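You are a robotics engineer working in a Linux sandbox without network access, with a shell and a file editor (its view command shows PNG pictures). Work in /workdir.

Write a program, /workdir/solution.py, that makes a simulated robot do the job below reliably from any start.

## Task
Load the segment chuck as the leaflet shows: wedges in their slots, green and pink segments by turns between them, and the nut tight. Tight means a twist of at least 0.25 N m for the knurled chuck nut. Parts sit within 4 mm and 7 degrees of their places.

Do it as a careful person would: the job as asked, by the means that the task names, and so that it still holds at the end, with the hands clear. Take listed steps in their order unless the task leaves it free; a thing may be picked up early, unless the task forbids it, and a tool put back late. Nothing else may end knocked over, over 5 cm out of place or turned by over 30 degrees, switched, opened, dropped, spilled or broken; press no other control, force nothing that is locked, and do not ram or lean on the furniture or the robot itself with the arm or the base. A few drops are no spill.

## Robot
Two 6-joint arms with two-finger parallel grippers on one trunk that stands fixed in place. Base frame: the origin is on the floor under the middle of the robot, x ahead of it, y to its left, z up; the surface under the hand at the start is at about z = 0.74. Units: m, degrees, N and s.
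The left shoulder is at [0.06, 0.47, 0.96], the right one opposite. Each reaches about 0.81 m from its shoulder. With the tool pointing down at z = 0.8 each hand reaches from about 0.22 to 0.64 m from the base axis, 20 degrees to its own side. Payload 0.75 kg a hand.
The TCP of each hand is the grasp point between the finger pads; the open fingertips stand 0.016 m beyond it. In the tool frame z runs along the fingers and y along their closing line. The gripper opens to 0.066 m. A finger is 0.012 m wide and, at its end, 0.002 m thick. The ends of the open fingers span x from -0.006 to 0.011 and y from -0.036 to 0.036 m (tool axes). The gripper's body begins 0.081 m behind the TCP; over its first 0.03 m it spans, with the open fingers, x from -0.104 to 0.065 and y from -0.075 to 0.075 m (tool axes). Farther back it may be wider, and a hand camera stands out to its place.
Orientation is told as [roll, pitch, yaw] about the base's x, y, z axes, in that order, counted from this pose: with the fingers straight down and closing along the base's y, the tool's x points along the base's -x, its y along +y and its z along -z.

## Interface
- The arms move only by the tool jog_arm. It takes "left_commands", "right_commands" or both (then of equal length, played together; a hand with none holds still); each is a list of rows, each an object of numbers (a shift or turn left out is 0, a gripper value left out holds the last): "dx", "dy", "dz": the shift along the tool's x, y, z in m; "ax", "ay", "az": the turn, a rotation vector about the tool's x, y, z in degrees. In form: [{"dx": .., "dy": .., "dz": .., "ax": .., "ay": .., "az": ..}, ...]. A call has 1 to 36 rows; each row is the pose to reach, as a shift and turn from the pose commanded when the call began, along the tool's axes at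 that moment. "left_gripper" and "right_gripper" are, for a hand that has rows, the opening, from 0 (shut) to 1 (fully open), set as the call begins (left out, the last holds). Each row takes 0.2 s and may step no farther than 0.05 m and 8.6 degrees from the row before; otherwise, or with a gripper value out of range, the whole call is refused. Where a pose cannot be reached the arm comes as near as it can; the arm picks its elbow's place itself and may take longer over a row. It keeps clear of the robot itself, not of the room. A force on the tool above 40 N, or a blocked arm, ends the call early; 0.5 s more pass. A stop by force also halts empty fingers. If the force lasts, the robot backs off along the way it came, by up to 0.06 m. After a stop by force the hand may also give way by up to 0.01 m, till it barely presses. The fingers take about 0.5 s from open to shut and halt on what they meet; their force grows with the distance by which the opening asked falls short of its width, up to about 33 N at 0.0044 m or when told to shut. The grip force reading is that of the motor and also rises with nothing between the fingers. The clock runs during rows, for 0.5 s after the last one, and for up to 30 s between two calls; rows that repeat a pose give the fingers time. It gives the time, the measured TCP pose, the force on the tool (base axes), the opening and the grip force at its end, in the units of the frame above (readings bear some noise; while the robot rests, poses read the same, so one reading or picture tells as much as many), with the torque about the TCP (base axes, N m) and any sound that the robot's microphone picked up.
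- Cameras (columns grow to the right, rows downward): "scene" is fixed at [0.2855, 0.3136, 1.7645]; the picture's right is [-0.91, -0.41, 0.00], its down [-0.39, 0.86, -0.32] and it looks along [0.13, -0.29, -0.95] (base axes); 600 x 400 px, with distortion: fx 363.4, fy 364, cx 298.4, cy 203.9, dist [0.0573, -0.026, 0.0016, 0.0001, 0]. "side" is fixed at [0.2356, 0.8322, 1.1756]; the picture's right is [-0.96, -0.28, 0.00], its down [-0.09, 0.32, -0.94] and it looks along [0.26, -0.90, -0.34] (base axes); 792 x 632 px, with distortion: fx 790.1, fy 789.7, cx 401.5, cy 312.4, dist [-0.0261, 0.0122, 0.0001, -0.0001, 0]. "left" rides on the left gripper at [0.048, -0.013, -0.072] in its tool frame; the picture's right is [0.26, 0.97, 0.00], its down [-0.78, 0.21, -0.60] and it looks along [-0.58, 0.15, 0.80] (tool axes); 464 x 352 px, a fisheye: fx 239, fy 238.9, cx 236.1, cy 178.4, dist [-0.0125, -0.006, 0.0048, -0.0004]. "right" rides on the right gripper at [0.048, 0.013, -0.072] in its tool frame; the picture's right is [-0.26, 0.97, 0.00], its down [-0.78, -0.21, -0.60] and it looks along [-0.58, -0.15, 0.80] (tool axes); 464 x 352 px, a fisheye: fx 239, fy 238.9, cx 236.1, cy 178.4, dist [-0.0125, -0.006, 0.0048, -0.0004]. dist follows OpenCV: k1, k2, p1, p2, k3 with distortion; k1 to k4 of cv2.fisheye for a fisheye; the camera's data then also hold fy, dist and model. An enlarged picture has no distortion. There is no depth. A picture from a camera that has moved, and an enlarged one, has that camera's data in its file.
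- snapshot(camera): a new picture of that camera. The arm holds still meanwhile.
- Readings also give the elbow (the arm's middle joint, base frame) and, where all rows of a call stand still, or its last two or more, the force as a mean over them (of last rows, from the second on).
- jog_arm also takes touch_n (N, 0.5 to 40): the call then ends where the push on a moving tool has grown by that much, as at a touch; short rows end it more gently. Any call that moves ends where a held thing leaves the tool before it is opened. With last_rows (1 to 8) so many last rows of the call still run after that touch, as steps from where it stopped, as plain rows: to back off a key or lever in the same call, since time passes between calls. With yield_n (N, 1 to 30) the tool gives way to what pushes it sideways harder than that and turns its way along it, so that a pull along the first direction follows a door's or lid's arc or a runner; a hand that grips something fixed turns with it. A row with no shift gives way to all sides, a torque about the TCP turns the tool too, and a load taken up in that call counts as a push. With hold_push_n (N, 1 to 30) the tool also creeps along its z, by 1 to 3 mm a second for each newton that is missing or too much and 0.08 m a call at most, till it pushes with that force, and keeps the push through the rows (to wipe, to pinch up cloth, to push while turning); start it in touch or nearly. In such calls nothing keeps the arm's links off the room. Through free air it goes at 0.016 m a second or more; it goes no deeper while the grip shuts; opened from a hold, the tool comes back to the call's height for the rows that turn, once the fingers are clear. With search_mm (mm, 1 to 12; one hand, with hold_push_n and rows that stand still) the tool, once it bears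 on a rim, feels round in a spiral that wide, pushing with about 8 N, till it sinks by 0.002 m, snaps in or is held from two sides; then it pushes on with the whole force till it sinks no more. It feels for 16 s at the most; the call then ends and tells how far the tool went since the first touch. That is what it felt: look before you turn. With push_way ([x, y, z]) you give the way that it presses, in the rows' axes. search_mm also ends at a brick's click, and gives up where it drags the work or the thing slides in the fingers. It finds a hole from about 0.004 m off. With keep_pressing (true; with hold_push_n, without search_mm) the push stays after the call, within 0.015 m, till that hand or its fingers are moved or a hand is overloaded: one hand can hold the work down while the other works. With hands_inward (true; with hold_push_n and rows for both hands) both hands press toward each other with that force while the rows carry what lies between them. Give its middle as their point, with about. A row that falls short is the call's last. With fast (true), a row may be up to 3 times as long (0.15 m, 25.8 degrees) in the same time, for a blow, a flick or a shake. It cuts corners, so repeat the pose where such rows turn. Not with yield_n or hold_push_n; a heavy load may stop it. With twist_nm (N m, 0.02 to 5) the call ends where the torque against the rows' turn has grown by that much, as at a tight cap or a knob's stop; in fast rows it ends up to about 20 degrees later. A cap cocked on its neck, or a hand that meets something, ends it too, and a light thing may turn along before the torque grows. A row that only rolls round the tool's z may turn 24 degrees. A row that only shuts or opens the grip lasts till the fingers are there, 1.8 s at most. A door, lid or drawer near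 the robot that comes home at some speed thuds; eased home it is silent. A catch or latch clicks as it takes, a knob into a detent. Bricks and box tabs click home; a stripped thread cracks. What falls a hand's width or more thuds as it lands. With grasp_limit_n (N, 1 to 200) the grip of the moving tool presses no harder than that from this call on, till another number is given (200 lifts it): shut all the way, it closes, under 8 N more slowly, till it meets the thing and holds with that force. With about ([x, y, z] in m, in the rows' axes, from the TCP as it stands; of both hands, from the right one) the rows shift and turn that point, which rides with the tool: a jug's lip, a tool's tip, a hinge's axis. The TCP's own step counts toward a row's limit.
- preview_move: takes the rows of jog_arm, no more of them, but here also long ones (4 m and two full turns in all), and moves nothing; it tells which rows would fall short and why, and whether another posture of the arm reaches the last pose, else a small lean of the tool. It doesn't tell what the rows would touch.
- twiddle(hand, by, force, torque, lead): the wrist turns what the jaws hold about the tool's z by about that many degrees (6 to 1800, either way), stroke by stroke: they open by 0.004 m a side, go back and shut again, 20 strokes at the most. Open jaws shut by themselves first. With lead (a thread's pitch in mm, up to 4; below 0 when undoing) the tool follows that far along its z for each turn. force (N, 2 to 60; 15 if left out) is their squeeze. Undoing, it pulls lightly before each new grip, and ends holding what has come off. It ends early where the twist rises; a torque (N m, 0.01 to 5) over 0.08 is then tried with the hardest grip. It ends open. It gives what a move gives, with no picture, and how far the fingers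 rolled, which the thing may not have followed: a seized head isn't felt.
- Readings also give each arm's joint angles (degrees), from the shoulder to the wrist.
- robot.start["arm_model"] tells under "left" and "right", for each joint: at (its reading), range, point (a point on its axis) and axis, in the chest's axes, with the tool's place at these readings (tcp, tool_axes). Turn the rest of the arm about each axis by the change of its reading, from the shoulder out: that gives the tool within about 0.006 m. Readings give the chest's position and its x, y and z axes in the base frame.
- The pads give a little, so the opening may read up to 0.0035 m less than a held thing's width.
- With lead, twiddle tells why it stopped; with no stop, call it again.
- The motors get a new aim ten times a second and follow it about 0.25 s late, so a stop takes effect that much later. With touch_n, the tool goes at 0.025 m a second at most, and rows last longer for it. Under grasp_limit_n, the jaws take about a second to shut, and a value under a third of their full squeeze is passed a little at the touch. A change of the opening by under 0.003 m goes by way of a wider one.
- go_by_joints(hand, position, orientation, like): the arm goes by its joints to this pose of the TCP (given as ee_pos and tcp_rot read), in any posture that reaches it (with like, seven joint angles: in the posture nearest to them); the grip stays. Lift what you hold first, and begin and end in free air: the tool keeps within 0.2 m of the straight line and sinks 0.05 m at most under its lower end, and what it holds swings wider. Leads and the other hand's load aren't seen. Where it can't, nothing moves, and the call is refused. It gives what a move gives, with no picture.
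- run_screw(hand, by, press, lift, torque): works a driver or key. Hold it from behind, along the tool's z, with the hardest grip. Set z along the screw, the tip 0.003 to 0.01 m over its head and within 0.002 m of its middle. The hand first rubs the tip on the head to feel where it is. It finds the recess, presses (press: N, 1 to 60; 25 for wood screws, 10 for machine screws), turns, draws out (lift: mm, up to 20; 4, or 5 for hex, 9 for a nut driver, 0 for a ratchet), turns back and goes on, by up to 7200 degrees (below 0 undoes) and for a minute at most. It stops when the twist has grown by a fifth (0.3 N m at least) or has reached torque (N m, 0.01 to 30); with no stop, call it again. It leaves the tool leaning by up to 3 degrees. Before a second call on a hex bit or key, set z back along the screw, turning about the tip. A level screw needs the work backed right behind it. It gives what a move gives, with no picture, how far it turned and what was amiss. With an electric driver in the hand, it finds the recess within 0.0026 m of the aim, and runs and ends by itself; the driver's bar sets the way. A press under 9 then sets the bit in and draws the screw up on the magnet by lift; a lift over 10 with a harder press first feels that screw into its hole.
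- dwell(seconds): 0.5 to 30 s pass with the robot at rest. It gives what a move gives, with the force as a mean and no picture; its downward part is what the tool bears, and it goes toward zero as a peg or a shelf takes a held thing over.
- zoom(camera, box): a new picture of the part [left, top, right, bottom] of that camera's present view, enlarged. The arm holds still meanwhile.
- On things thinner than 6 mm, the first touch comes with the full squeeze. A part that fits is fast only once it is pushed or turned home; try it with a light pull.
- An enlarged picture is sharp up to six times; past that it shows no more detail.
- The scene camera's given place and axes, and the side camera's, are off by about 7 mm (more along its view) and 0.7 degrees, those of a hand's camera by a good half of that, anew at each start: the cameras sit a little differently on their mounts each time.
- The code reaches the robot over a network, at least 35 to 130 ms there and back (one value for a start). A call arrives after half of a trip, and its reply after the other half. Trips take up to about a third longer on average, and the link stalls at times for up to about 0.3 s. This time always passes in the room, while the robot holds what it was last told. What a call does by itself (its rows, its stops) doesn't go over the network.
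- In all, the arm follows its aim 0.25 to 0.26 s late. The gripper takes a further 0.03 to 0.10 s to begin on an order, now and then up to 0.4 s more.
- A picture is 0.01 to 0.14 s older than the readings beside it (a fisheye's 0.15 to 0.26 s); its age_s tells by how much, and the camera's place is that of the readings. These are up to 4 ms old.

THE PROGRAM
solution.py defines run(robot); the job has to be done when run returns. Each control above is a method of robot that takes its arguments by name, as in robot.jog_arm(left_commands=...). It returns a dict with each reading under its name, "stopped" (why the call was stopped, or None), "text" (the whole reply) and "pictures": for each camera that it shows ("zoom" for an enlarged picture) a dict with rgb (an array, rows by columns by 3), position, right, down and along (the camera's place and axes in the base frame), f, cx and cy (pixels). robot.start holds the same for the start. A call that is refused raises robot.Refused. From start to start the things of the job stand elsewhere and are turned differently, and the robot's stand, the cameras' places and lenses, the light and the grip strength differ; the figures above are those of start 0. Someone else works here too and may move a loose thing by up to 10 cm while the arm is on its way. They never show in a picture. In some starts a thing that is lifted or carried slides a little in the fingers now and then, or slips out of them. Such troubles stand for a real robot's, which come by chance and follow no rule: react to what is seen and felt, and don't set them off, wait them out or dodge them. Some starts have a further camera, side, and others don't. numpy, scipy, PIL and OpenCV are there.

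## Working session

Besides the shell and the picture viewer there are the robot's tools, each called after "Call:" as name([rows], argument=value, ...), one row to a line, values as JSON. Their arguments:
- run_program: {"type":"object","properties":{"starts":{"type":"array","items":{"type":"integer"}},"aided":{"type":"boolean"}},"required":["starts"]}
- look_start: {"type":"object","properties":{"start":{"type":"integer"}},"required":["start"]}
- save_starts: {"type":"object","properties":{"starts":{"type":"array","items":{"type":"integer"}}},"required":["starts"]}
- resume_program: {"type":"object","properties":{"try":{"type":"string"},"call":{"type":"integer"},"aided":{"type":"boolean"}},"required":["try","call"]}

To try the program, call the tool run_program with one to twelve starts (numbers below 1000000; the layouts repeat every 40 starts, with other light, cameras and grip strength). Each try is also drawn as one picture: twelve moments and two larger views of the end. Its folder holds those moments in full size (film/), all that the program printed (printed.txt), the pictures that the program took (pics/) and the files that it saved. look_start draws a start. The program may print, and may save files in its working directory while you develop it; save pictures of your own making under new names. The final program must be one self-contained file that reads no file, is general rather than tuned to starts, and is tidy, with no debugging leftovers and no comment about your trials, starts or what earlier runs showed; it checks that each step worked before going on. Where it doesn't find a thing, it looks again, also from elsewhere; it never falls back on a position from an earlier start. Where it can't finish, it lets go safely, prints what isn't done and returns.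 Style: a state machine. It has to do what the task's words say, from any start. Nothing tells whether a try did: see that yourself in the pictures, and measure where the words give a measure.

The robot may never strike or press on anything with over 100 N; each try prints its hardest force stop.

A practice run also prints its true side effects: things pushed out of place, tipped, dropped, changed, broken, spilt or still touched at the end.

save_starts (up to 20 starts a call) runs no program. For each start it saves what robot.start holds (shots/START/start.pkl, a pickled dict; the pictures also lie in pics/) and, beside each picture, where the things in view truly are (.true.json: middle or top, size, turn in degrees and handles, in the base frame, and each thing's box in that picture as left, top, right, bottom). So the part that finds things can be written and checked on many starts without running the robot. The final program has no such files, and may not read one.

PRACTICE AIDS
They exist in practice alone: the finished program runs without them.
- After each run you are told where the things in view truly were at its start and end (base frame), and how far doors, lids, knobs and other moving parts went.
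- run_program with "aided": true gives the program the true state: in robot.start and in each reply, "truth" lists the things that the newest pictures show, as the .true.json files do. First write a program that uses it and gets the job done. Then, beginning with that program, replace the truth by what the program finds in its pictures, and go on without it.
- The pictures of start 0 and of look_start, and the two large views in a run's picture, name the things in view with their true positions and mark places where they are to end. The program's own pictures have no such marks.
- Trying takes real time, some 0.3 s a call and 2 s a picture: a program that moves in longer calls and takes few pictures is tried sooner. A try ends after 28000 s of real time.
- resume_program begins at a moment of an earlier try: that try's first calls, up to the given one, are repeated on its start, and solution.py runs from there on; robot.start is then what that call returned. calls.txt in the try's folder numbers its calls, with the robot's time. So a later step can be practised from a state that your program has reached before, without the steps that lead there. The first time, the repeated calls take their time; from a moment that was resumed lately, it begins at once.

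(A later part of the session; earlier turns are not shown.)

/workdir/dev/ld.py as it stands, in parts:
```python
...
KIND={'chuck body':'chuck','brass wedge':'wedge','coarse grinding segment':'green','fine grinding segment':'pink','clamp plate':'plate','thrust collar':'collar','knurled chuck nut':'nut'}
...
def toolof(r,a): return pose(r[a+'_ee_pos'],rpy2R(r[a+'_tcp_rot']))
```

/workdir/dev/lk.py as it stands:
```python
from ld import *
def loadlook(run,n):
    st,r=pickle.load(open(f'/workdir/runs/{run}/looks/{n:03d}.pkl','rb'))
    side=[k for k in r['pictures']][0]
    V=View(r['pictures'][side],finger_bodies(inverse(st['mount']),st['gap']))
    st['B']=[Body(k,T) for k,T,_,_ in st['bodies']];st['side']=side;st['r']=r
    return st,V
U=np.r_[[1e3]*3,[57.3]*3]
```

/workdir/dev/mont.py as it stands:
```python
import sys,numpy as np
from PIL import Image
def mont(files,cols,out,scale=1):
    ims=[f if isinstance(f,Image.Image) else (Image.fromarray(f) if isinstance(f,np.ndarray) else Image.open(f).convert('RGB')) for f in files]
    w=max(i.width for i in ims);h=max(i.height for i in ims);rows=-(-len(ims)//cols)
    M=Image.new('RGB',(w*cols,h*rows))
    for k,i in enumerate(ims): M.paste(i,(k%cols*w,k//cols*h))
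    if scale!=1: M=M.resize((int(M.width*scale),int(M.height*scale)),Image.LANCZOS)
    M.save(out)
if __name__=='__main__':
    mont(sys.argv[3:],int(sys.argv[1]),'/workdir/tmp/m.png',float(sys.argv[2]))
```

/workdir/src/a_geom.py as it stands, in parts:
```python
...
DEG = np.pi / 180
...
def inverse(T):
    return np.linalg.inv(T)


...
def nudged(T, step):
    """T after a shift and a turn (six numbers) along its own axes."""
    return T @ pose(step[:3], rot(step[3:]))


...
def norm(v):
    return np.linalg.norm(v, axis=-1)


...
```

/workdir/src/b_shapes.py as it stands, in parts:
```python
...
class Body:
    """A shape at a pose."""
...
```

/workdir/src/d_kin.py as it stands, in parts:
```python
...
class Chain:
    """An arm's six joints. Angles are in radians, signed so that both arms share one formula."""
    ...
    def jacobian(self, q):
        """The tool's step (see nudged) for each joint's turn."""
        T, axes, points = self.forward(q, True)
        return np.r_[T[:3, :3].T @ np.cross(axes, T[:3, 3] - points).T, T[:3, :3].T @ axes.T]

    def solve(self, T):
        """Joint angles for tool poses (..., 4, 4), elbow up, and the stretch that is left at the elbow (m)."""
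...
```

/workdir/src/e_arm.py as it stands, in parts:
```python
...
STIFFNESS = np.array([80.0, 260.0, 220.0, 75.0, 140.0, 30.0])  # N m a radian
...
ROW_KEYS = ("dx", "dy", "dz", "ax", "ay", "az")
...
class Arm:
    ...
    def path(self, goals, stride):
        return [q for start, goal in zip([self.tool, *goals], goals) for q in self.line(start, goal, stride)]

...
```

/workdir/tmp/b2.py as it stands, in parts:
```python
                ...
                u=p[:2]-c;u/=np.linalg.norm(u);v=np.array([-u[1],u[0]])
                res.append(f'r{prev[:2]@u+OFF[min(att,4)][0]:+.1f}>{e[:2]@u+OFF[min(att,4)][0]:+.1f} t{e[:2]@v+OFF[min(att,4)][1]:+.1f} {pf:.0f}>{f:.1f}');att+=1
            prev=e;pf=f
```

View /workdir/tmp/m.png

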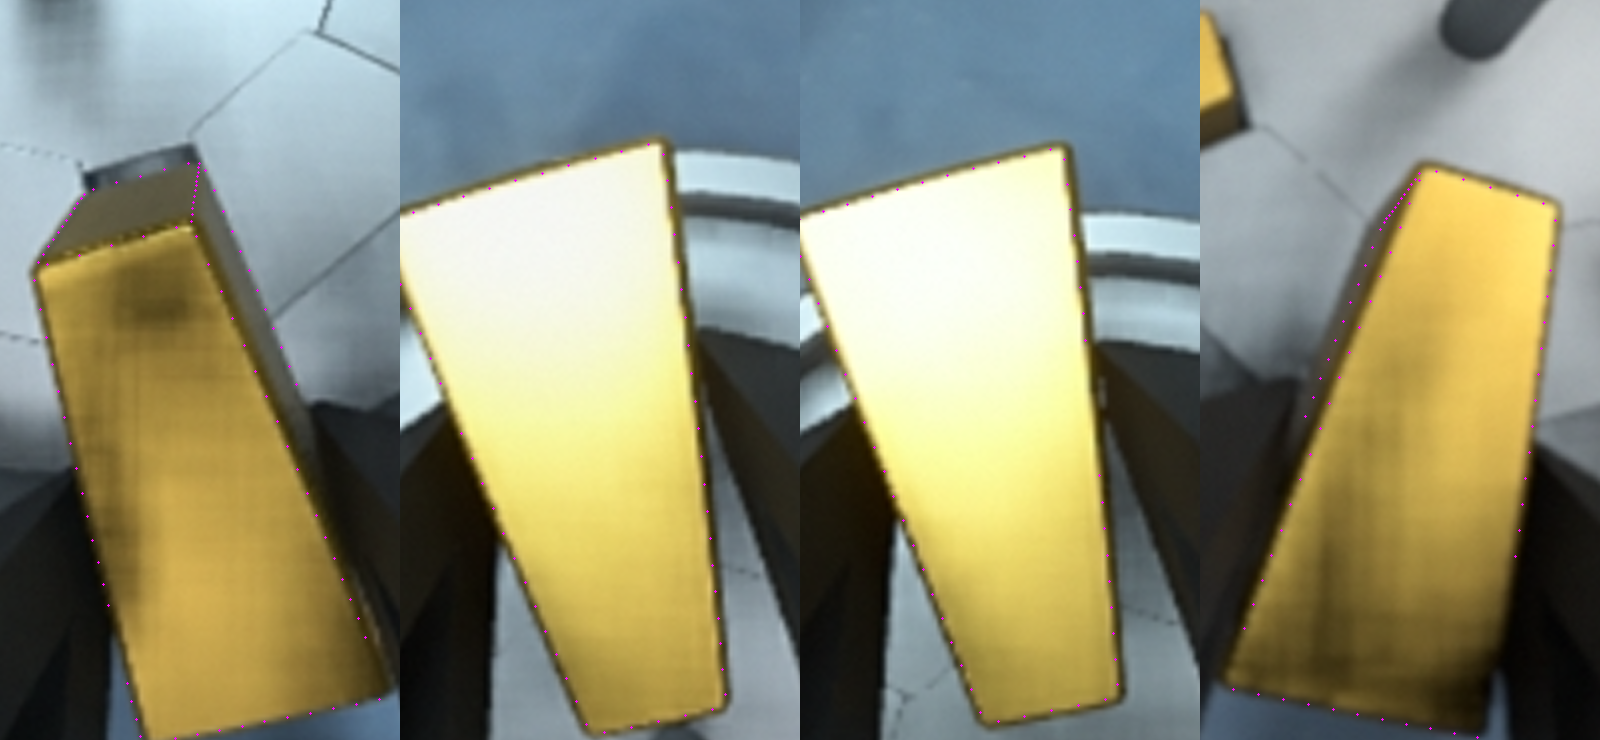

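```bash
cd /workdir; sed -i "s/res.append(f'r{prev\[:2\]@u+OFF\[min(att,4)\]\[0\]:+.1f}>/res.append(f'F{F[2]:.0f} r/" tmp/b2.py; python3 tmp/b2.py | cut -c1-230 | head -21; grep -n "== seat" runs/010_start53/out.txt
```

```text
start40 right ["('slot', 5)"]'lean', 8 F-1 r-0.5 t-0.2 32>26.1
start40 right ["('slot', 0)"]'lean', 8 F-1 r-1.2 t+3.1 34>28.9 | F-2 r-1.2 t+0.8 34>24.2
start40 right ["('slot', 4)"]'lean', 8 F-1 r-0.1 t+0.9 33>23.5
start40 right ["('slot', 2)"]'lean', 24 F-0 r-0.5 t+0.7 31>23.3
start40 right ["('slot', 1)"]'lean', 32 F-1 r-0.9 t+2.8 33>27.8 | F-1 r-0.1 t+0.4 33>27.6 | F-0 r+0.1 t+1.9 33>23.2
start40 right ["('slot', 3)"]'lean', 32 F-0 r-0.4 t-0.7 29>26.8
start40 left ["('slot', 3)"]'lean', 24 F-1 r-0.5 t-0.0 33>29.1 | F1 r+0.1 t+1.0 33>26.5 | F-1 r-0.5 t+0.9 33>28.0 | F-0 r-0.0 t+1.6 34>23.1
start41 right ["('slot', 1)"]'lean', 0 F-0 r-0.4 t+0.3 32>25.4
start41 right ["('slot', 5)"]'lean', 0 F7 r-1.1 t-3.1 35>29.3 | F2 r-1.2 t-0.0 32>28.1 | F-1 r-0.2 t+1.2 34>24.1
start41 right ["('slot', 0)"]'lean', 8 F-1 r-1.6 t-0.8 33>26.7 | F-1 r-0.6 t-0.8 34>24.7
start41 right ["('slot', 2)"]'lean', 8 F-1 r+0.6 t+0.8 34>24.3
start41 right ["('slot', 4)"]'lean', 16 F-0 r-1.6 t+0.0 30>24.2
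start41 right ["('slot', 3)"]'lean', 24 F12 r+1.1 t+0.7 34>33.7 | F12 r+0.8 t+0.9 34>33.7 | F9 r+0.9 t+1.5 34>33.9 | F16 r+1.2 t-0.7 34>33.6 | F11 r+0.3 t+0.6 32>32.3
start41 right ["('slot', 3)"]'lean', 24 F9 r-0.8 t+0.3 32>31.1 | F10 r+0.6 t+0.4 34>33.6 | F12 r+1.4 t+1.7 34>34.1 | F14 r+1.5 t-1.3 34>34.1 | F6 r+3.6 t+0.9 34>34.0
start41 right ["('slot', 3)"]'lean', 24 F-1 r-1.0 t+0.5 32>24.7
start53 right ["('slot', 1)"]'lean', 0 F-1 r+0.1 t-0.1 33>27.8 | F-1 r+0.1 t-0.2 33>27.5 | F-0 r+0.4 t+1.2 34>27.9 | F-1 r+0.0 t+0.3 35>27.1 | F-1 r-1.0 t+0.2 34>28.0
start63 right ["('slot', 5)"]'lean', 0 F-1 r-1.5 t-0.3 34>24.4
start63 right ["('slot', 0)"]'lean', 0 F-2 r-0.5 t+0.0 33>26.7 | F-2 r-0.3 t+0.1 34>24.7
start63 right ["('slot', 1)"]'lean', 8 F-0 r-1.9 t+0.5 34>24.5
start63 right ["('slot', 4)"]'lean', 16 F1 r+0.2 t-0.5 34>27.2 | F0 r-0.4 t-0.4 34>24.5
start63 right ["('slot', 2)"]'lean', 24 F10 r+1.2 t+0.6 34>33.3 | F10 r+1.0 t+0.1 34>33.3 | F5 r+3.2 t+1.9 34>32.9 | F4 r+3.0 t+1.0 35>32.7 | F4 r+1.0 t+1.8 35>30.9
66:== seat t=111.9 c70 
145:== seat t=201.5 c147 
```

```bash
cd /workdir; cat > tmp/b6.py <<'E'
import sys;sys.path.insert(0,'dev')
from lk import *
for run in ['010_start40','010_start41','010_start53','010_start63']:
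  had=False;out=[]
  fs=sorted(glob.glob(f'runs/{run}/looks/*.pkl'))
  for i,f in enumerate(fs):
    st,r=pickle.load(open(f,'rb'))
    if not st['load']: had=False;continue
    if had: continue
    had=True
    row=[]
    for g in fs[i:i+2]:
        st,r=pickle.load(open(g,'rb'))
        if not st['load']: break
        tool=st['cam']@inverse(st['mount']);L=tool@st['load'][1]
        T=r['truth'];T=T['things'] if isinstance(T,dict) else T
        b=Body(st['load'][0],L)
        w=[t for t in T if KIND[t['name']]==b.kind and norm(np.array(t['centre'])-b.middle)<.015]
        if w: row.append(f"{np.arccos(L[2,2])/DEG:.0f}/{w[0]['tilt']}")
    out.append(st['load'][0][:2]+' '+'>'.join(row) if st['load'] else '')
  print(run,' | '.join(out))
E
python3 tmp/b6.py
```

```text
010_start40 pi 2/1>1/0 | we 1/1>0/0 | we 0/0>1/3 | we 1/1>0/2 | we 1/1>0/2 | we 2/2>0/1 | we 2/3>1/0 | we 1/1>1/4 | gr 0/0>0/0
010_start41 we 0/0>0/2 | we 1/0>0/2 | we 1/1>0/1 | we 0/1>0/1 | we 1/1>0/2 | we 1/1>0/2 | we 1/2>0/4 | we 1/1>0/3 | gr 1/2>1/1 | gr 2/1>0/1 | gr 1/1>1/0 | gr 1/1>0/0 | pi 1/1>0/1 | pi 1/1>1/0 | pi 1/1>1/0 | pi 1/1>0/1 | pl 2/2>0/0 | co 1/1>0/3 | nu 1/1>0/2
010_start53 we 2/2>1/1
010_start63 we 1/0>0/1 | we 1/1>0/1 | we 2/2>0/6 | we 2/3>0/1 | we 1/1>0/2 | we 1/1>0/3 | we 1/2>0/4 | we 0/1>1/2 | we 0/1>0/3 | we 1/1>1/3 | we 1/1>0/2 | we 1/1>0/3 | we 0/23>0/1 | we 1/1>0/2 | we 1/1>0/3 | we 1/1>0/3 | we 0/1>0/3 | we 1/0>0/2 | we 1/2>0/4 | we 1/1>0/2 | we 1/1>0/2 | we 1/1>0/4 | we 1/1>0/3 | we 1/0>0/3 | we 1/1>0/2 | gr 1/1>1/1 | gr 1/2>0/2 | gr 0/3>0/0 | gr 1/2>1/1 | gr 1/2>0/0 | gr 2/1>0/1 | pi 1/1>0/0 | pi 1/1>0/1 | pi 1/1>0/0 | pi 1/1>0/0 | pl 1/0>1/1 | co 1/2>0/1 | nu 1/2>0/0
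```

```bash
cd /workdir; sed -n 66,104p runs/010_start53/out.txt | cut -c1-200
```

```text
== seat t=111.9 c70 
    mv c71 23r to [316.1 -77.9  82.4] err [  3.4 -26.4 -15.2] dq [ 33.4   4.9 -19.8  -0.1  15.4 118.4] eq [-2.44 -1.22  5.57  1.13 -2.89 -3.66] F [-2.4, -4.3, -1.8] g 21.8 foot 44.7
  look 13 c72 r load 0.90 [ 0.3  0.8  0.6 -0.  -0.6  0.1] cam [-1.2 -0.9 -0.  -0.2  0.5  0.1] ch0.73/252 we0.95/83 we0.96/51 we0.95/112 we0.96/64 0.2s
    mv c73 6r to [309.2 -51.2  83.8] err [-2.7  0.  -0.3] dq [ 2.7  2.2 -4.5 -1.5  0.3  4.2] eq [ 0.03 -0.21  0.45  0.68 -0.25 -0.61] F [-1.6, -4.2, -2.8] g 21.8 foot 46.7
  look 14 c74 r load 0.92 [ 0.1  0.   0.2  0.1 -0.1  0.1] cam [-0.4 -0.7 -0.  -0.2 -0.   0.1] ch0.77/336 we0.94/120 we0.94/77 we0.98/28 0.2s
    mv c75 2r to [310.6 -50.8  84. ] err [-1.3  0.4  0.1] dq [-0.1  0.3 -0.5 -0.5  0.2  0.5] eq [-0.01 -0.14  0.25  0.47 -0.26 -0.46] F [-2.2, -5.2, -2.0] g 21.8 foot 47.1
  look 15 c76 r load 0.92 [-0.1 -0.   0.  -0.1  0.1  0. ] cam [ 0.7  0.2 -0.2  0.2  0.  -0.1] ch0.77/340 we0.95/120 gr0.94/71 we0.96/68 0.2s
    mv c77 2r to [312.4 -50.4  83.5] err [ 0.5  0.8 -0.4] dq [-0.   0.1 -0.1 -0.5  0.2  0.6] eq [ 0.02  0.22 -0.32 -0.04  0.13  0.03] F [-2.5, -3.3, -2.0] g 21.8 foot 46.6
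    mv c78 8r to [309.  -54.5  68.1] err [-0.  -0.5 -2.3] dq [ 0.1  0.4  2.1  0.  -2.5  0.1] eq [-0.05  0.16  0.21  0.07 -0.36 -0.02] F [3.0, 4.7, -4.9] g 21.8 foot 31.2
  look 16 c79 r load 0.86 [ 1.  -0.1  0.4 -0.2 -1.3 -0.2] cam [-0.2 -0.   0.3 -0.   0.1  0.1] ch0.74/315 we0.94/120 we0.95/67 0.1s
    mv c80 3r to [309.5 -55.6  68.9] err [ 0.3 -1.6 -1.1] dq [ 0.3 -0.8  1.  -0.7 -1.3  0.4] eq [-0.26 -0.    0.25  0.38 -0.11 -0.24] F [2.8, 4.6, -5.2] g 21.8 foot 32.4
    mv c81 2r to [308.5 -54.7  69.7] err [-0.6 -0.7 -0.3] dq [ 0.3 -0.  -0.2 -0.4  0.1  0.2] eq [-0.07 -0.02  0.09  0.25  0.11 -0.16] F [-0.4, -2.3, -4.3] g 21.8 foot 33.2
    mv c82 1r to [308.5 -54.6  69.9] err [-0.6 -0.6 -0.1] dq [ 0.1  0.  -0.1 -0.2 -0.1  0.2] eq [-0.06 -0.02  0.05  0.25  0.16 -0.16] F [-0.4, -0.4, -3.4] g 21.8 foot 33.4
    mv c83 4r to [309.  -53.9  64.3] err [-0.2  0.   5. ] dq [ 0.1  1.1  0.3 -0.3 -1.6  0.2] eq [-0.05 -0.71  0.23  0.2   0.17 -0.24] F [0.5, 0.0, -0.8] g 21.8 foot 27.8
    mv c84 5r to [308.6 -53.3  81.9] err [-0.4  0.6 -1.6] dq [-0.  -1.9 -0.7  0.   2.6 -0.1] eq [-0.02  0.29 -0.18  0.28  0.02  0.05] F [1.1, 1.5, -5.2] g 21.8 foot 45.4
  look 17 c85 r load 0.91 [-0.8  0.2 -0.2  0.3  1.  -0.1] cam [-0.1 -1.   0.6 -0.  -0.   0. ] ch0.76/333 we0.95/120 we0.94/75 0.2s
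    mv c86 3r to [311.3 -50.4  85.6] err [-0.6  0.8  1.8] dq [-0.3  1.  -2.5  0.3  2.5 -0.8] eq [ 0.23 -0.21 -0.   -0.33  0.05  0.46] F [-1.9, -4.0, -1.4] g 21.8 foot 48.9
  look 18 c87 r load 0.92 [-0.2 -0.1 -0.2 -0.4  0.2  0.1] cam [ 0.2  0.3 -0.5 -0.2  0.1 -0. ] ch0.78/360 we0.94/120 we0.97/66 we0.97/26 0.2s
    mv c88 8r to [310.1 -54.6  70.2] err [ 1.1 -0.6 -0.2] dq [-0.   1.2  1.3  0.1 -1.8  0.1] eq [-0.    0.02  0.01 -0.43 -0.04 -0.06] F [3.0, 5.3, -5.6] g 21.8 foot 33.3
  look 19 c89 r load 0.89 [ 0.1  0.  -0.1  0.1 -0.1 -0. ] cam [-0.6  0.1  0.4  0.1  0.   0. ] ch0.75/321 we0.94/120 we0.97/64 0.1s
    mv c90 2r to [309.9 -55.2  70. ] err [ 0.9 -1.2 -0.5] dq [ 0.1 -0.1  0.1  0.4 -0.2  0.1] eq [-0.12 -0.1   0.31 -0.12 -0.31 -0.23] F [2.8, 4.2, -5.4] g 21.8 foot 33.0
    mv c91 2r to [309.4 -55.1  69.9] err [ 0.4 -1.1 -0.6] dq [ 0.1  0.1 -0.3  0.1  0.3  0.2] eq [-0.02 -0.09  0.32 -0.25 -0.28  0.04] F [-0.9, -0.6, -2.1] g 21.8 foot 32.9
    mv c92 2r to [309.2 -54.7  70. ] err [ 0.2 -0.7 -0.5] dq [ 0.   0.1 -0.3  0.3  0.3 -0. ] eq [ 0.03 -0.06  0.24 -0.26 -0.23  0.09] F [-1.1, -1.6, -3.1] g 21.8 foot 33.0
    mv c93 4r to [308.8 -53.8  64.6] err [-0.2  0.1  4.7] dq [-0.   1.2  0.1  0.2 -1.2 -0.1] eq [ 0.04 -0.55 -0.01 -0.01  0.45 -0.05] F [0.7, 0.1, -1.0] g 21.8 foot 27.5
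    mv c94 6r to [308.5 -52.8  81.6] err [-0.2  1.  -2.5] dq [ 0.  -1.9 -0.7  0.   2.6 -0.1] eq [ 0.    0.57 -0.52  0.23  0.3   0.1 ] F [-0.2, 0.4, -5.0] g 21.8 foot 44.6
  look 20 c95 r load 0.93 [ 0.1 -0.   0.1  0.1 -0.1  0.1] cam [ 0.4 -0.2 -0.2 -0.   0.   0. ] ch0.77/334 we0.94/120 we0.99/27 we0.95/83 we0.97/31 0.2s
    mv c96 3r to [311.4 -49.1  85.2] err [-0.7  3.   1.3] dq [-0.3 -0.1 -0.4 -0.1  0.  -0.4] eq [ 0.17  0.05 -0.38  0.23 -0.03  0.02] F [1.5, 1.6, -3.7] g 21.8 foot 48.3
  look 21 c97 r load 0.92 [-0.1  0.   0.  -0.1  0.2 -0. ] cam [-0.  -0.3 -0.1 -0.1 -0.   0. ] ch0.79/355 we0.94/120 we0.97/65 0.1s
    mv c98 2r to [312.9 -51.2  85.3] err [0.8 0.9 1.4] dq [-0.2  0.1  0.  -0.2  0.5 -0.2] eq [-0.06 -0.23  0.11  0.09 -0.38 -0.05] F [-0.5, -0.7, -1.6] g 21.8 foot 48.4
  look 22 c99 r load 0.90 [-0.   0.  -0.1 -0.1  0.  -0. ] cam [ 0.   0.3 -0.1  0.   0.  -0.1] ch0.79/369 we0.94/120 we0.97/66 we0.98/27 0.2s
    mv c100 8r to [309.5 -55.6  72.6] err [ 0.3 -0.7  2.2] dq [ 0.2  0.9  1.7 -0.2 -2.   0.3] eq [-0.02 -0.24 -0.03 -0.15  0.36  0.24] F [1.8, 3.8, -3.7] g 21.8 foot 35.7
  look 23 c101 r load 0.86 [ 0.2 -0.2 -0.  -0.4 -0.2  0. ] cam [-0.1  0.   0.3 -0.   0.1  0.1] ch0.73/319 we0.93/120 we0.96/75 0.1s
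    mv c102 2r to [310.6 -55.8  70.7] err [ 1.5 -0.9  0.2] dq [ 0.2  0.2  0.1 -0.4 -0.4  0.3] eq [-0.13 -0.18  0.3  -0.22 -0.38 -0.19] F [1.4, 1.9, -0.8] g 21.8 foot 33.7
    mv c103 2r to [310.1 -55.4  70.8] err [ 0.9 -0.5  0.3] dq [ 0.1  0.2 -0.3  0.2  0.4  0.2] eq [-0.1  -0.13  0.18 -0.08 -0.22 -0.04] F [0.8, -1.7, -2.4] g 21.8 foot 33.8
    mv c104 2r to [309.9 -55.2  70.9] err [ 0.7 -0.3  0.4] dq [ 0.1  0.1 -0.2  0.1  0.2  0. ] eq [-0.07 -0.13  0.15 -0.09 -0.2  -0.  ] F [-0.9, -2.1, -3.3] g 21.8 foot 33.9
    mv c105 4r to [309.4 -55.   64.9] err [ 0.3 -0.2  5.1] dq [ 0.1  1.2  0.2  0.1 -1.2  0. ] eq [ 0.   -0.87  0.5  -0.11 -0.22  0.06] F [1.8, 1.2, -0.1] g 21.8 foot 27.9
    mv c106 5r to [308.2 -55.8  80.6] err [-1.2 -0.8 -3.4] dq [ 0.  -1.9 -0.7  0.   2.6 -0.1] eq [0.02 0.39 0.02 0.16 0.07 0.06] F [-0.3, -0.4, -5.0] g 21.8 foot 43.7
  look 24 c107 r load 0.87 [-0.1  0.3 -0.2  0.3 -0.  -0.2] cam [-0.4 -0.4  0.1  0.   0.1 -0. ] ch0.75/322 we0.94/120 we0.97/33 we0.97/93 we0.96/35 0.2s
    mv c108 4r to [311.5 -51.   86.2] err [ 0.7 -0.2  2. ] dq [-0.   0.6 -2.   0.2  1.3 -0.4] eq [-0.01 -0.32  0.16 -0.22 -0.1   0.38] F [-2.7, -4.1, -2.3] g 21.8 foot 49.1
```

```bash
cd /workdir; cat dev/joints.py; cat dev/armdata.py | head -30; python3 - <<'E'
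import pickle
L=pickle.load(open('/workdir/runs/010_start53/log.pkl','rb'))
print(L[83][2]['text'])
E
```

```text
from ld import *
def calls(run):
    L=pickle.load(open(f'/workdir/runs/{run}/log.pkl','rb'));st=L[0][2];out={a:[] for a in('left','right')}
    ch={a:Chain(st['arm_model'][a],st['chest position']) for a in out}
    cmd={a:pose(st[a+'_ee_pos'],rpy2R([0,0,0])) for a in out};tl={a:0 for a in out};tprev=0
    for i,(n,k,r) in enumerate(L):
        if n!='jog_arm': continue
        for a in out:
            if a+'_commands' in k:
                rows=[nudged(cmd[a],np.array([w[x] for x in ROW_KEYS])*np.r_[1,1,1,DEG,DEG,DEG]) for w in k[a+'_commands']]
                cmd[a]=rows[-1]
                out[a].append(dict(i=i,t=r['t'],t0=tprev,qc=ch[a].solve(np.array(rows))[0]/DEG,q=ch[a].solve(toolof(r,a))[0]/DEG,grip=k.get(a+'_gripper'),F=r[a+'_force'],qr=np.delete(r[a+'_joint angles'],2)*ch[a].signs,cmd=rows[-1],tool=toolof(r,a)))
        tprev=r['t']
    return out
if __name__=='__main__':
    C=calls('007_start53')['right']
    for p,c in zip(C,C[1:]):
        if c['i']<48 or 64<c['i']<72 or 77<c['i']<92: print(c['i'],len(c['qc']),f"{c['t']-p['t']:.1f}",'dc',c['qc'][-1]-p['qc'][-1],'dq',c['q']-p['q'],'e',c['qc'][-1]-c['q'],c['grip'] or '')
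from ld import *
import time
OUT=[];ims=[]
for s in (6,16,24,28):
    L=pickle.load(open(f'/workdir/runs/006_start{s}/log.pkl','rb'));st=L[0]['r'];B=truth(s)
    ch={a:Chain(st['arm_model'][a],st['chest position']) for a in('left','right')};mo={}
    for a in ch:
        V=View(st['pictures'][a]);M=inverse(toolof(st,a))@V.told;mo[a]=find_mount(V,M,st[a+'_finger_gap']).camera
        print(s,a,ch[a].shoulder,ch[a].upper,ch[a].bend/DEG,ch[a].fore,ch[a].hand)
    dq={a:np.zeros(6) for a in ch}
    for e in L[1:]:
        if e['kind']=='jog':
            last=e;a=e['arm'];c=ch[a];T=toolof(e['r'],a);q=np.delete(e['r'][a+'_joint angles'],2)*c.signs*DEG
            rec=dict(s=s,a=a,tag=e['tag'],T=T,q=q,qi=c.solve(T)[0],qc=c.solve(pose(e['cp'],e['cR']))[0],F=e['r'][a+'_force'],t=e['r']['t'],fk=difference(c.forward(q),T),cmd=pose(e['cp'],e['cR']));OUT.append(rec)
        elif e['tag']!='finger':
            V=View(e['r']['pictures'][a]);tool=c.forward(rec['qi']+dq[a]);cam=tool@mo[a]
            fb=[b.at(b.T) for b in finger_bodies(tool,.066)]
            fits=[]
            for c0 in search_shift(V,cam,B[:1],fb,grid(.03,.004),2.5,3):
                fb=finger_bodies(c0@inverse(mo[a]),.066)
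                fits.append(fit_edges(V,c0,spread(.02,4*DEG,(0,0,.15)),B[:1],[FIXED],fb,reaches=(10,8,6,4,3,2.5,2.5)))
            f=max(fits,key=lambda f:f.support[0]);true=f.camera@inverse(mo[a])
            rec.update(true=true,qt=c.solve(true)[0],sup=f.support[0],cov=f.covariance,told=inverse(T)@V.told)
            if f.support[0]>.6: dq[a]=wrap(rec['qt']-rec['qi'])*[1,0,0,1,1,1]
            if e['tag']=='big' and s==24 and len(ims)<6: ims.append(overlay(V,f.camera,f.bodies,finger_bodies(true,.066),k=1.2))
pickle.dump(OUT,open('/workdir/tmp/arm.pkl','wb'));mont(ims,3,'/workdir/tmp/m.png')
for r in OUT:
    if r['tag']=='big' and r['s']==24: print(r['a'][0],np.round(r['qi']/DEG),'fk',np.round(r['fk'][:3]*1e3,1),'true-read',np.round((r['true'][:3,3]-r['T'][:3,3])*1e3,1),np.round(rot_vector(r['true'][:3,:3]@r['T'][:3,:3].T)/DEG,1),'dq',np.round(wrap(r['qt']-r['qi'])/DEG,1),round(r['sup'],2))
t: 128.1
left_ee_pos: [0.2201, 0.6358, 0.9837]
left_tcp_rot: [-0.2, 1.1, 50.3]
left_force: [-0.9, -0.2, -0.6]
left_moment: [-0.02, -0.02, 0.01]
left_finger_gap: 0.0659
left_grip_force: 0.2
left_joint angles: [-46.2, -21.7, 0.0, 126.6, 0.3, 76.2, 4.0]
left_elbow: [0.022, 0.428, 1.2609]
right_ee_pos: [0.3064, -0.0491, 0.8045]
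right_tcp_rot: [0.6, -4.1, 42.8]
right_force: [0.5, 0.0, -0.8]
right_moment: [0.02, 0.03, 0.02]
right_finger_gap: 0.0218
right_grip_force: 31.7
right_joint angles: [59.9, 35.6, 0.0, 87.9, -0.8, 52.4, 17.5]
right_elbow: [0.1705, -0.2781, 1.1671]
right joints allow a turn about the tool's z of: [150.0, -190.0]
chest position: [-0.0001, -0.0001, 0.96]
chest axes: [[1.0, 0.0, 0.0], [0.0, 1.0, 0.0], [0.0, 0.0, 1.0]]
```

```bash
cd /workdir; cat > dev/torq.py <<'E'
from ld import *
def calls(run):
    L=pickle.load(open(f'/workdir/runs/{run}/log.pkl','rb'));st=L[0][2];out={a:[] for a in('left','right')}
    ch={a:Chain(st['arm_model'][a],st['chest position']) for a in out}
    cmd={a:toolof(st,a) for a in out}
    for i,(n,k,r) in enumerate(L):
        if n!='jog_arm': continue
        for a in out:
            if a+'_commands' in k:
                rows=[nudged(cmd[a],np.array([w.get(x,0) for x in ROW_KEYS])*np.r_[1,1,1,DEG,DEG,DEG]) for w in k[a+'_commands']]
                cmd[a]=rows[-1];T=toolof(r,a);q=ch[a].solve(T)[0];J=ch[a].jacobian(q);R=T[:3,:3]
                tau=-J.T@np.r_[R.T@r[a+'_force'],R.T@r[a+'_moment']]
                out[a].append(dict(i=i,t=r['t'],qc=ch[a].solve(np.array(rows))[0]/DEG,q=q/DEG,tau=tau,grip=k.get(a+'_gripper'),gap=r[a+'_finger_gap'],gf=r[a+'_grip_force'],F=r[a+'_force'],stop=r['stopped'],T=T,J=J))
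                if r['stopped']: cmd[a]=T
    return out
if __name__=='__main__':
    C=calls(sys.argv[1])[sys.argv[2]];lo,hi=map(int,sys.argv[3:5])
    for p,c in zip(C,C[1:]):
        if lo<=c['i']<hi:
            lead=c['qc'][-1]-c['q'];b=c['tau']/STIFFNESS/DEG
            print(c['i'],len(c['qc']),'dq',(c['q']-p['q']).round(1),'lead',lead,'tau/K',b,'rest',lead-b)
E
python3 dev/torq.py 010_start53 right 70 112
```

```text
70 6 dq [-0.  -1.6 -0.2  0.2  2.5 -0.2] lead [  7.74  -6.66  14.12   3.43 -10.42   2.52] tau/K [-0.24 -0.46 -0.23 -0.11  0.05  0.01] rest [  7.99  -6.2   14.35   3.55 -10.47   2.51]
71 23 dq [ 31.    3.7 -14.2   1.   12.5 114.7] lead [10.38 -4.07  8.56  2.21 -7.55  6.23] tau/K [ 0.08 -0.33 -0.57  0.04 -0.39  0.06] rest [10.31 -3.74  9.13  2.17 -7.16  6.17]
73 6 dq [ 2.7  1.9 -4.  -0.9  0.   3.6] lead [10.35 -3.87  8.12  1.54 -7.3   6.84] tau/K [ 0.23 -0.43 -0.59  0.1  -0.35  0.07] rest [10.13 -3.44  8.71  1.44 -6.95  6.76]
75 2 dq [-0.1  0.1 -0.3 -0.1 -0.   0.1] lead [ 9.87 -3.76  7.96  1.2  -7.09  7.18] tau/K [ 0.25 -0.37 -0.63  0.08 -0.44 -0.  ] rest [ 9.62 -3.39  8.59  1.11 -6.65  7.19]
77 2 dq [-0.   0.3 -0.5 -0.6  0.3  0.6] lead [ 9.85 -4.05  8.4   1.48 -7.36  6.92] tau/K [-0.19 -0.35 -0.52 -0.07 -0.35  0.06] rest [10.04 -3.71  8.92  1.54 -7.    6.87]
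78 8 dq [ 0.1  0.6  2.3  0.1 -2.9  0.1] lead [10.41 -5.41  8.64  1.38 -7.01  6.96] tau/K [ 0.06 -0.32  0.21  0.02  0.48  0.04] rest [10.35 -5.09  8.43  1.36 -7.49  6.92]
80 3 dq [ 0.  -0.8  1.3 -0.4 -1.4  0.1] lead [10.65 -5.33  8.48  1.03 -7.07  7.19] tau/K [ 0.03 -0.39  0.14 -0.02  0.4  -0.02] rest [10.62 -4.94  8.34  1.05 -7.47  7.21]
81 2 dq [ 0.2 -0.  -0.1 -0.1  0.2  0.1] lead [10.58 -4.65  7.89  0.98 -7.14  7.23] tau/K [ 0.29 -0.53 -0.5   0.07 -0.19 -0.02] rest [10.29 -4.13  8.38  0.9  -6.95  7.25]
82 1 dq [ 0. -0. -0. -0.  0.  0.] lead [10.6  -4.65  7.89  0.89 -7.33  7.29] tau/K [-0.05 -0.37 -0.28 -0.04 -0.04 -0.  ] rest [10.65 -4.28  8.16  0.92 -7.28  7.29]
83 4 dq [ 0.   0.4  0.5 -0.1 -1.4 -0. ] lead [10.6  -3.3   8.34  0.85 -7.39  7.42] tau/K [ 0.14 -0.08 -0.03  0.04  0.02  0.03] rest [10.47 -3.22  8.37  0.81 -7.41  7.39]
84 5 dq [-0.  -1.7 -0.9  0.3  2.6 -0. ] lead [10.32 -5.62  8.1   0.88 -7.14  6.95] tau/K [ 0.09 -0.49 -0.18  0.04  0.15 -0.05] rest [10.23 -5.13  8.28  0.84 -7.29  7.  ]
86 3 dq [-0.1  0.8 -2.5 -0.   2.5 -0.3] lead [ 9.83 -3.99  8.03  1.32 -7.18  6.36] tau/K [ 0.15 -0.27 -0.49  0.04 -0.35 -0.04] rest [ 9.68 -3.72  8.52  1.27 -6.83  6.4 ]
88 8 dq [-0.   1.2  1.3 -0.4 -1.8  0. ] lead [10.4  -5.41  8.66  1.52 -7.22  6.73] tau/K [-0.02 -0.41  0.17 -0.03  0.46 -0.06] rest [10.41 -5.    8.48  1.55 -7.69  6.79]
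90 2 dq [-0.  -0.2  0.4  0.3 -0.5 -0.1] lead [10.52 -5.3   8.36  1.53 -6.93  7.08] tau/K [ 0.07 -0.42  0.1   0.09  0.39  0.08] rest [10.45 -4.89  8.26  1.44 -7.32  7.  ]
91 2 dq [ 0.1  0.   0.  -0.1  0.   0.3] lead [10.46 -3.95  7.58  1.71 -6.74  6.94] tau/K [-0.19 -0.26 -0.24 -0.07 -0.1   0.07] rest [10.66 -3.68  7.83  1.78 -6.64  6.87]
92 2 dq [ 0.   0.  -0.1 -0.   0.   0. ] lead [10.17 -3.95  7.56  1.8  -6.69  6.7 ] tau/K [-0.04 -0.38 -0.38 -0.01 -0.15 -0.02] rest [10.22 -3.56  7.94  1.82 -6.55  6.71]
93 4 dq [ 0.   0.6  0.1  0.2 -0.7 -0.1] lead [10.16 -3.43  8.37  1.64 -7.4   6.84] tau/K [ 0.2  -0.1  -0.04  0.03  0.02 -0.02] rest [ 9.96 -3.33  8.41  1.61 -7.42  6.86]
94 6 dq [ 0.  -1.4 -1.2  0.3  2.9  0. ] lead [10.2  -5.88  8.24  1.4  -7.15  6.68] tau/K [-0.12 -0.52 -0.32 -0.05  0.02 -0.04] rest [10.32 -5.36  8.56  1.45 -7.17  6.72]
96 3 dq [-0.2 -0.  -0.8  0.1  0.  -0.3] lead [ 9.78 -5.7   8.4   1.17 -7.    6.58] tau/K [ 0.21 -0.33 -0.06  0.04  0.17 -0.11] rest [ 9.57 -5.37  8.46  1.12 -7.17  6.7 ]
98 2 dq [-0.3 -0.1  0.1 -0.1  0.1 -0.2] lead [ 9.91 -4.12  8.39  1.21 -6.64  6.64] tau/K [ 0.03 -0.19 -0.18 -0.06 -0.06 -0.16] rest [ 9.88 -3.93  8.57  1.27 -6.58  6.8 ]
100 8 dq [ 0.2  0.6  1.6 -0.3 -1.7  0.6] lead [10.39 -5.35  8.86  1.42 -7.33  6.73] tau/K [-0.14 -0.27  0.12 -0.02  0.31  0.02] rest [10.53 -5.07  8.73  1.44 -7.64  6.71]
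102 2 dq [ 0.1 -0.   0.4 -0.6 -0.8  0.1] lead [10.51 -3.97  8.54  1.56 -6.78  7.04] tau/K [ 0.07 -0.01  0.16  0.02  0.19  0.03] rest [10.44 -3.96  8.38  1.54 -6.97  7.  ]
103 2 dq [ 0.   0.  -0.1  0.1  0.1  0.1] lead [10.53 -3.95  7.9   1.61 -6.68  6.96] tau/K [ 0.51 -0.27 -0.23  0.26 -0.05  0.08] rest [10.02 -3.68  8.14  1.34 -6.63  6.88]
104 2 dq [ 0.  0. -0. -0.  0.  0.] lead [10.54 -3.91  7.87  1.64 -6.63  6.76] tau/K [ 0.09 -0.41 -0.41  0.06 -0.15  0.04] rest [10.45 -3.5   8.28  1.58 -6.48  6.72]
105 4 dq [ 0.1  0.4  0.7 -0.  -1.4  0.1] lead [10.49 -3.13  8.11  1.69 -6.65  6.69] tau/K [0.3  0.05 0.17 0.13 0.15 0.08] rest [10.19 -3.18  7.94  1.56 -6.8   6.62]
106 5 dq [ 0.  -1.5 -0.7  0.2  2.7 -0. ] lead [10.22 -5.7   7.95  1.42 -6.84  6.69] tau/K [-0.02 -0.54 -0.38  0.02 -0.04  0.  ] rest [10.24 -5.16  8.34  1.4  -6.8   6.69]
108 4 dq [-0.   0.3 -1.8  0.   1.2 -0.1] lead [10.25 -3.9   7.8   1.7  -6.7   6.2 ] tau/K [-0.04 -0.38 -0.59 -0.06 -0.39 -0.13] rest [10.29 -3.52  8.39  1.76 -6.32  6.33]
110 8 dq [-0.1  1.1  1.2  0.9 -1.8 -1. ] lead [10.35 -5.42  8.9   1.51 -7.41  6.29] tau/K [ 0.15 -0.22  0.3   0.04  0.49 -0.04] rest [10.2  -5.2   8.6   1.47 -7.9   6.32]
```

```bash
cd /workdir; cat > tmp/b7.py <<'E'
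import sys;sys.path.insert(0,'dev')
from torq import *
run,arm=sys.argv[1:3];lo,hi=map(int,sys.argv[3:5])
L=pickle.load(open(f'/workdir/runs/{run}/log.pkl','rb'))
C=[c for c in calls(run)[arm] if lo<=c['i']<hi]
q0=np.median([c['q'] for c in C],0);C=[c for c in C if abs(c['q']-q0).max()<6]
lead=np.array([c['qc'][-1]-c['q'] for c in C]);W=np.array([np.r_[c['F'],L[c['i']][2][arm+'_moment']] for c in C])
print(len(C),q0,'lead std',lead.std(0),'W std',W.std(0))
A=np.c_[lead-lead.mean(0),np.ones(len(C))]
co=np.linalg.lstsq(A,W,rcond=None)[0];np.set_printoptions(precision=3)
print('W per deg lead\n',co,'\nres',(W-A@co).std(0))
c=C[0];R=c['T'][:3,:3];Jb=np.r_[R@c['J'][:3],R@c['J'][3:]]
print('J^T co (Nm/rad)\n',-(co[:6]@Jb)/DEG)
print('pos only\n',-(co[:6,:3]@Jb[:3])/DEG)
print(Jb)
E
python3 tmp/b7.py 010_start41 right 190 310
```

```text
68 [  59.68   45.54   72.48  -15.81   38.66 -146.99] lead std [0.23 0.97 0.47 0.22 0.39 0.35] W std [3.21 4.7  5.19 0.06 0.04 0.04]
W per deg lead
 [[ 0.471 -0.628 -1.012  0.006 -0.018 -0.003]
 [-1.916 -3.223  3.534  0.002  0.005  0.004]
 [ 3.246  4.75   1.785 -0.008  0.025  0.027]
 [ 0.734  0.553  2.226  0.003  0.008  0.016]
 [ 4.97   6.287 -5.845  0.019  0.023  0.003]
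 [ 0.647  0.902 -0.183 -0.038  0.002  0.016]
 [-1.826 -2.509 -0.462 -0.009  0.017 -0.002]] 
res [0.93  1.162 1.833 0.052 0.041 0.038]
J^T co (Nm/rad)
 [[  25.736  -36.566  -24.928    3.752   -8.421   -0.009]
 [   5.868   91.966    3.765    2.544  -23.872    0.113]
 [   1.644  106.354  137.175   10.723   65.628    1.159]
 [   9.733   83.542   59.672    7.149   17.619    0.665]
 [  23.415 -137.98    24.999    3.33    55.688   -0.563]
 [   0.531    0.598   14.153    2.688    8.717    1.576]]
pos only
 [[  25.565  -37.378  -25.74     3.201   -9.086    0.   ]
 [   6.117   92.01     3.81     2.698  -23.921    0.   ]
 [   3.165  107.494  138.315   10.946   66.262   -0.   ]
 [  10.656   83.629   59.76     7.143   17.437   -0.   ]
 [  23.592 -138.273   24.706    4.751   55.173   -0.   ]
 [   1.475    2.52    16.075    1.376   10.469   -0.   ]]
[[-0.504 -0.07  -0.157 -0.116 -0.057  0.   ]
 [ 0.333 -0.121 -0.269  0.051 -0.176  0.   ]
 [ 0.    -0.602 -0.35  -0.03  -0.074  0.   ]
 [ 0.    -0.864 -0.864  0.452 -0.892  0.349]
 [ 0.     0.504  0.504  0.775  0.388  0.263]
 [ 1.     0.     0.    -0.441 -0.232 -0.9  ]]
```

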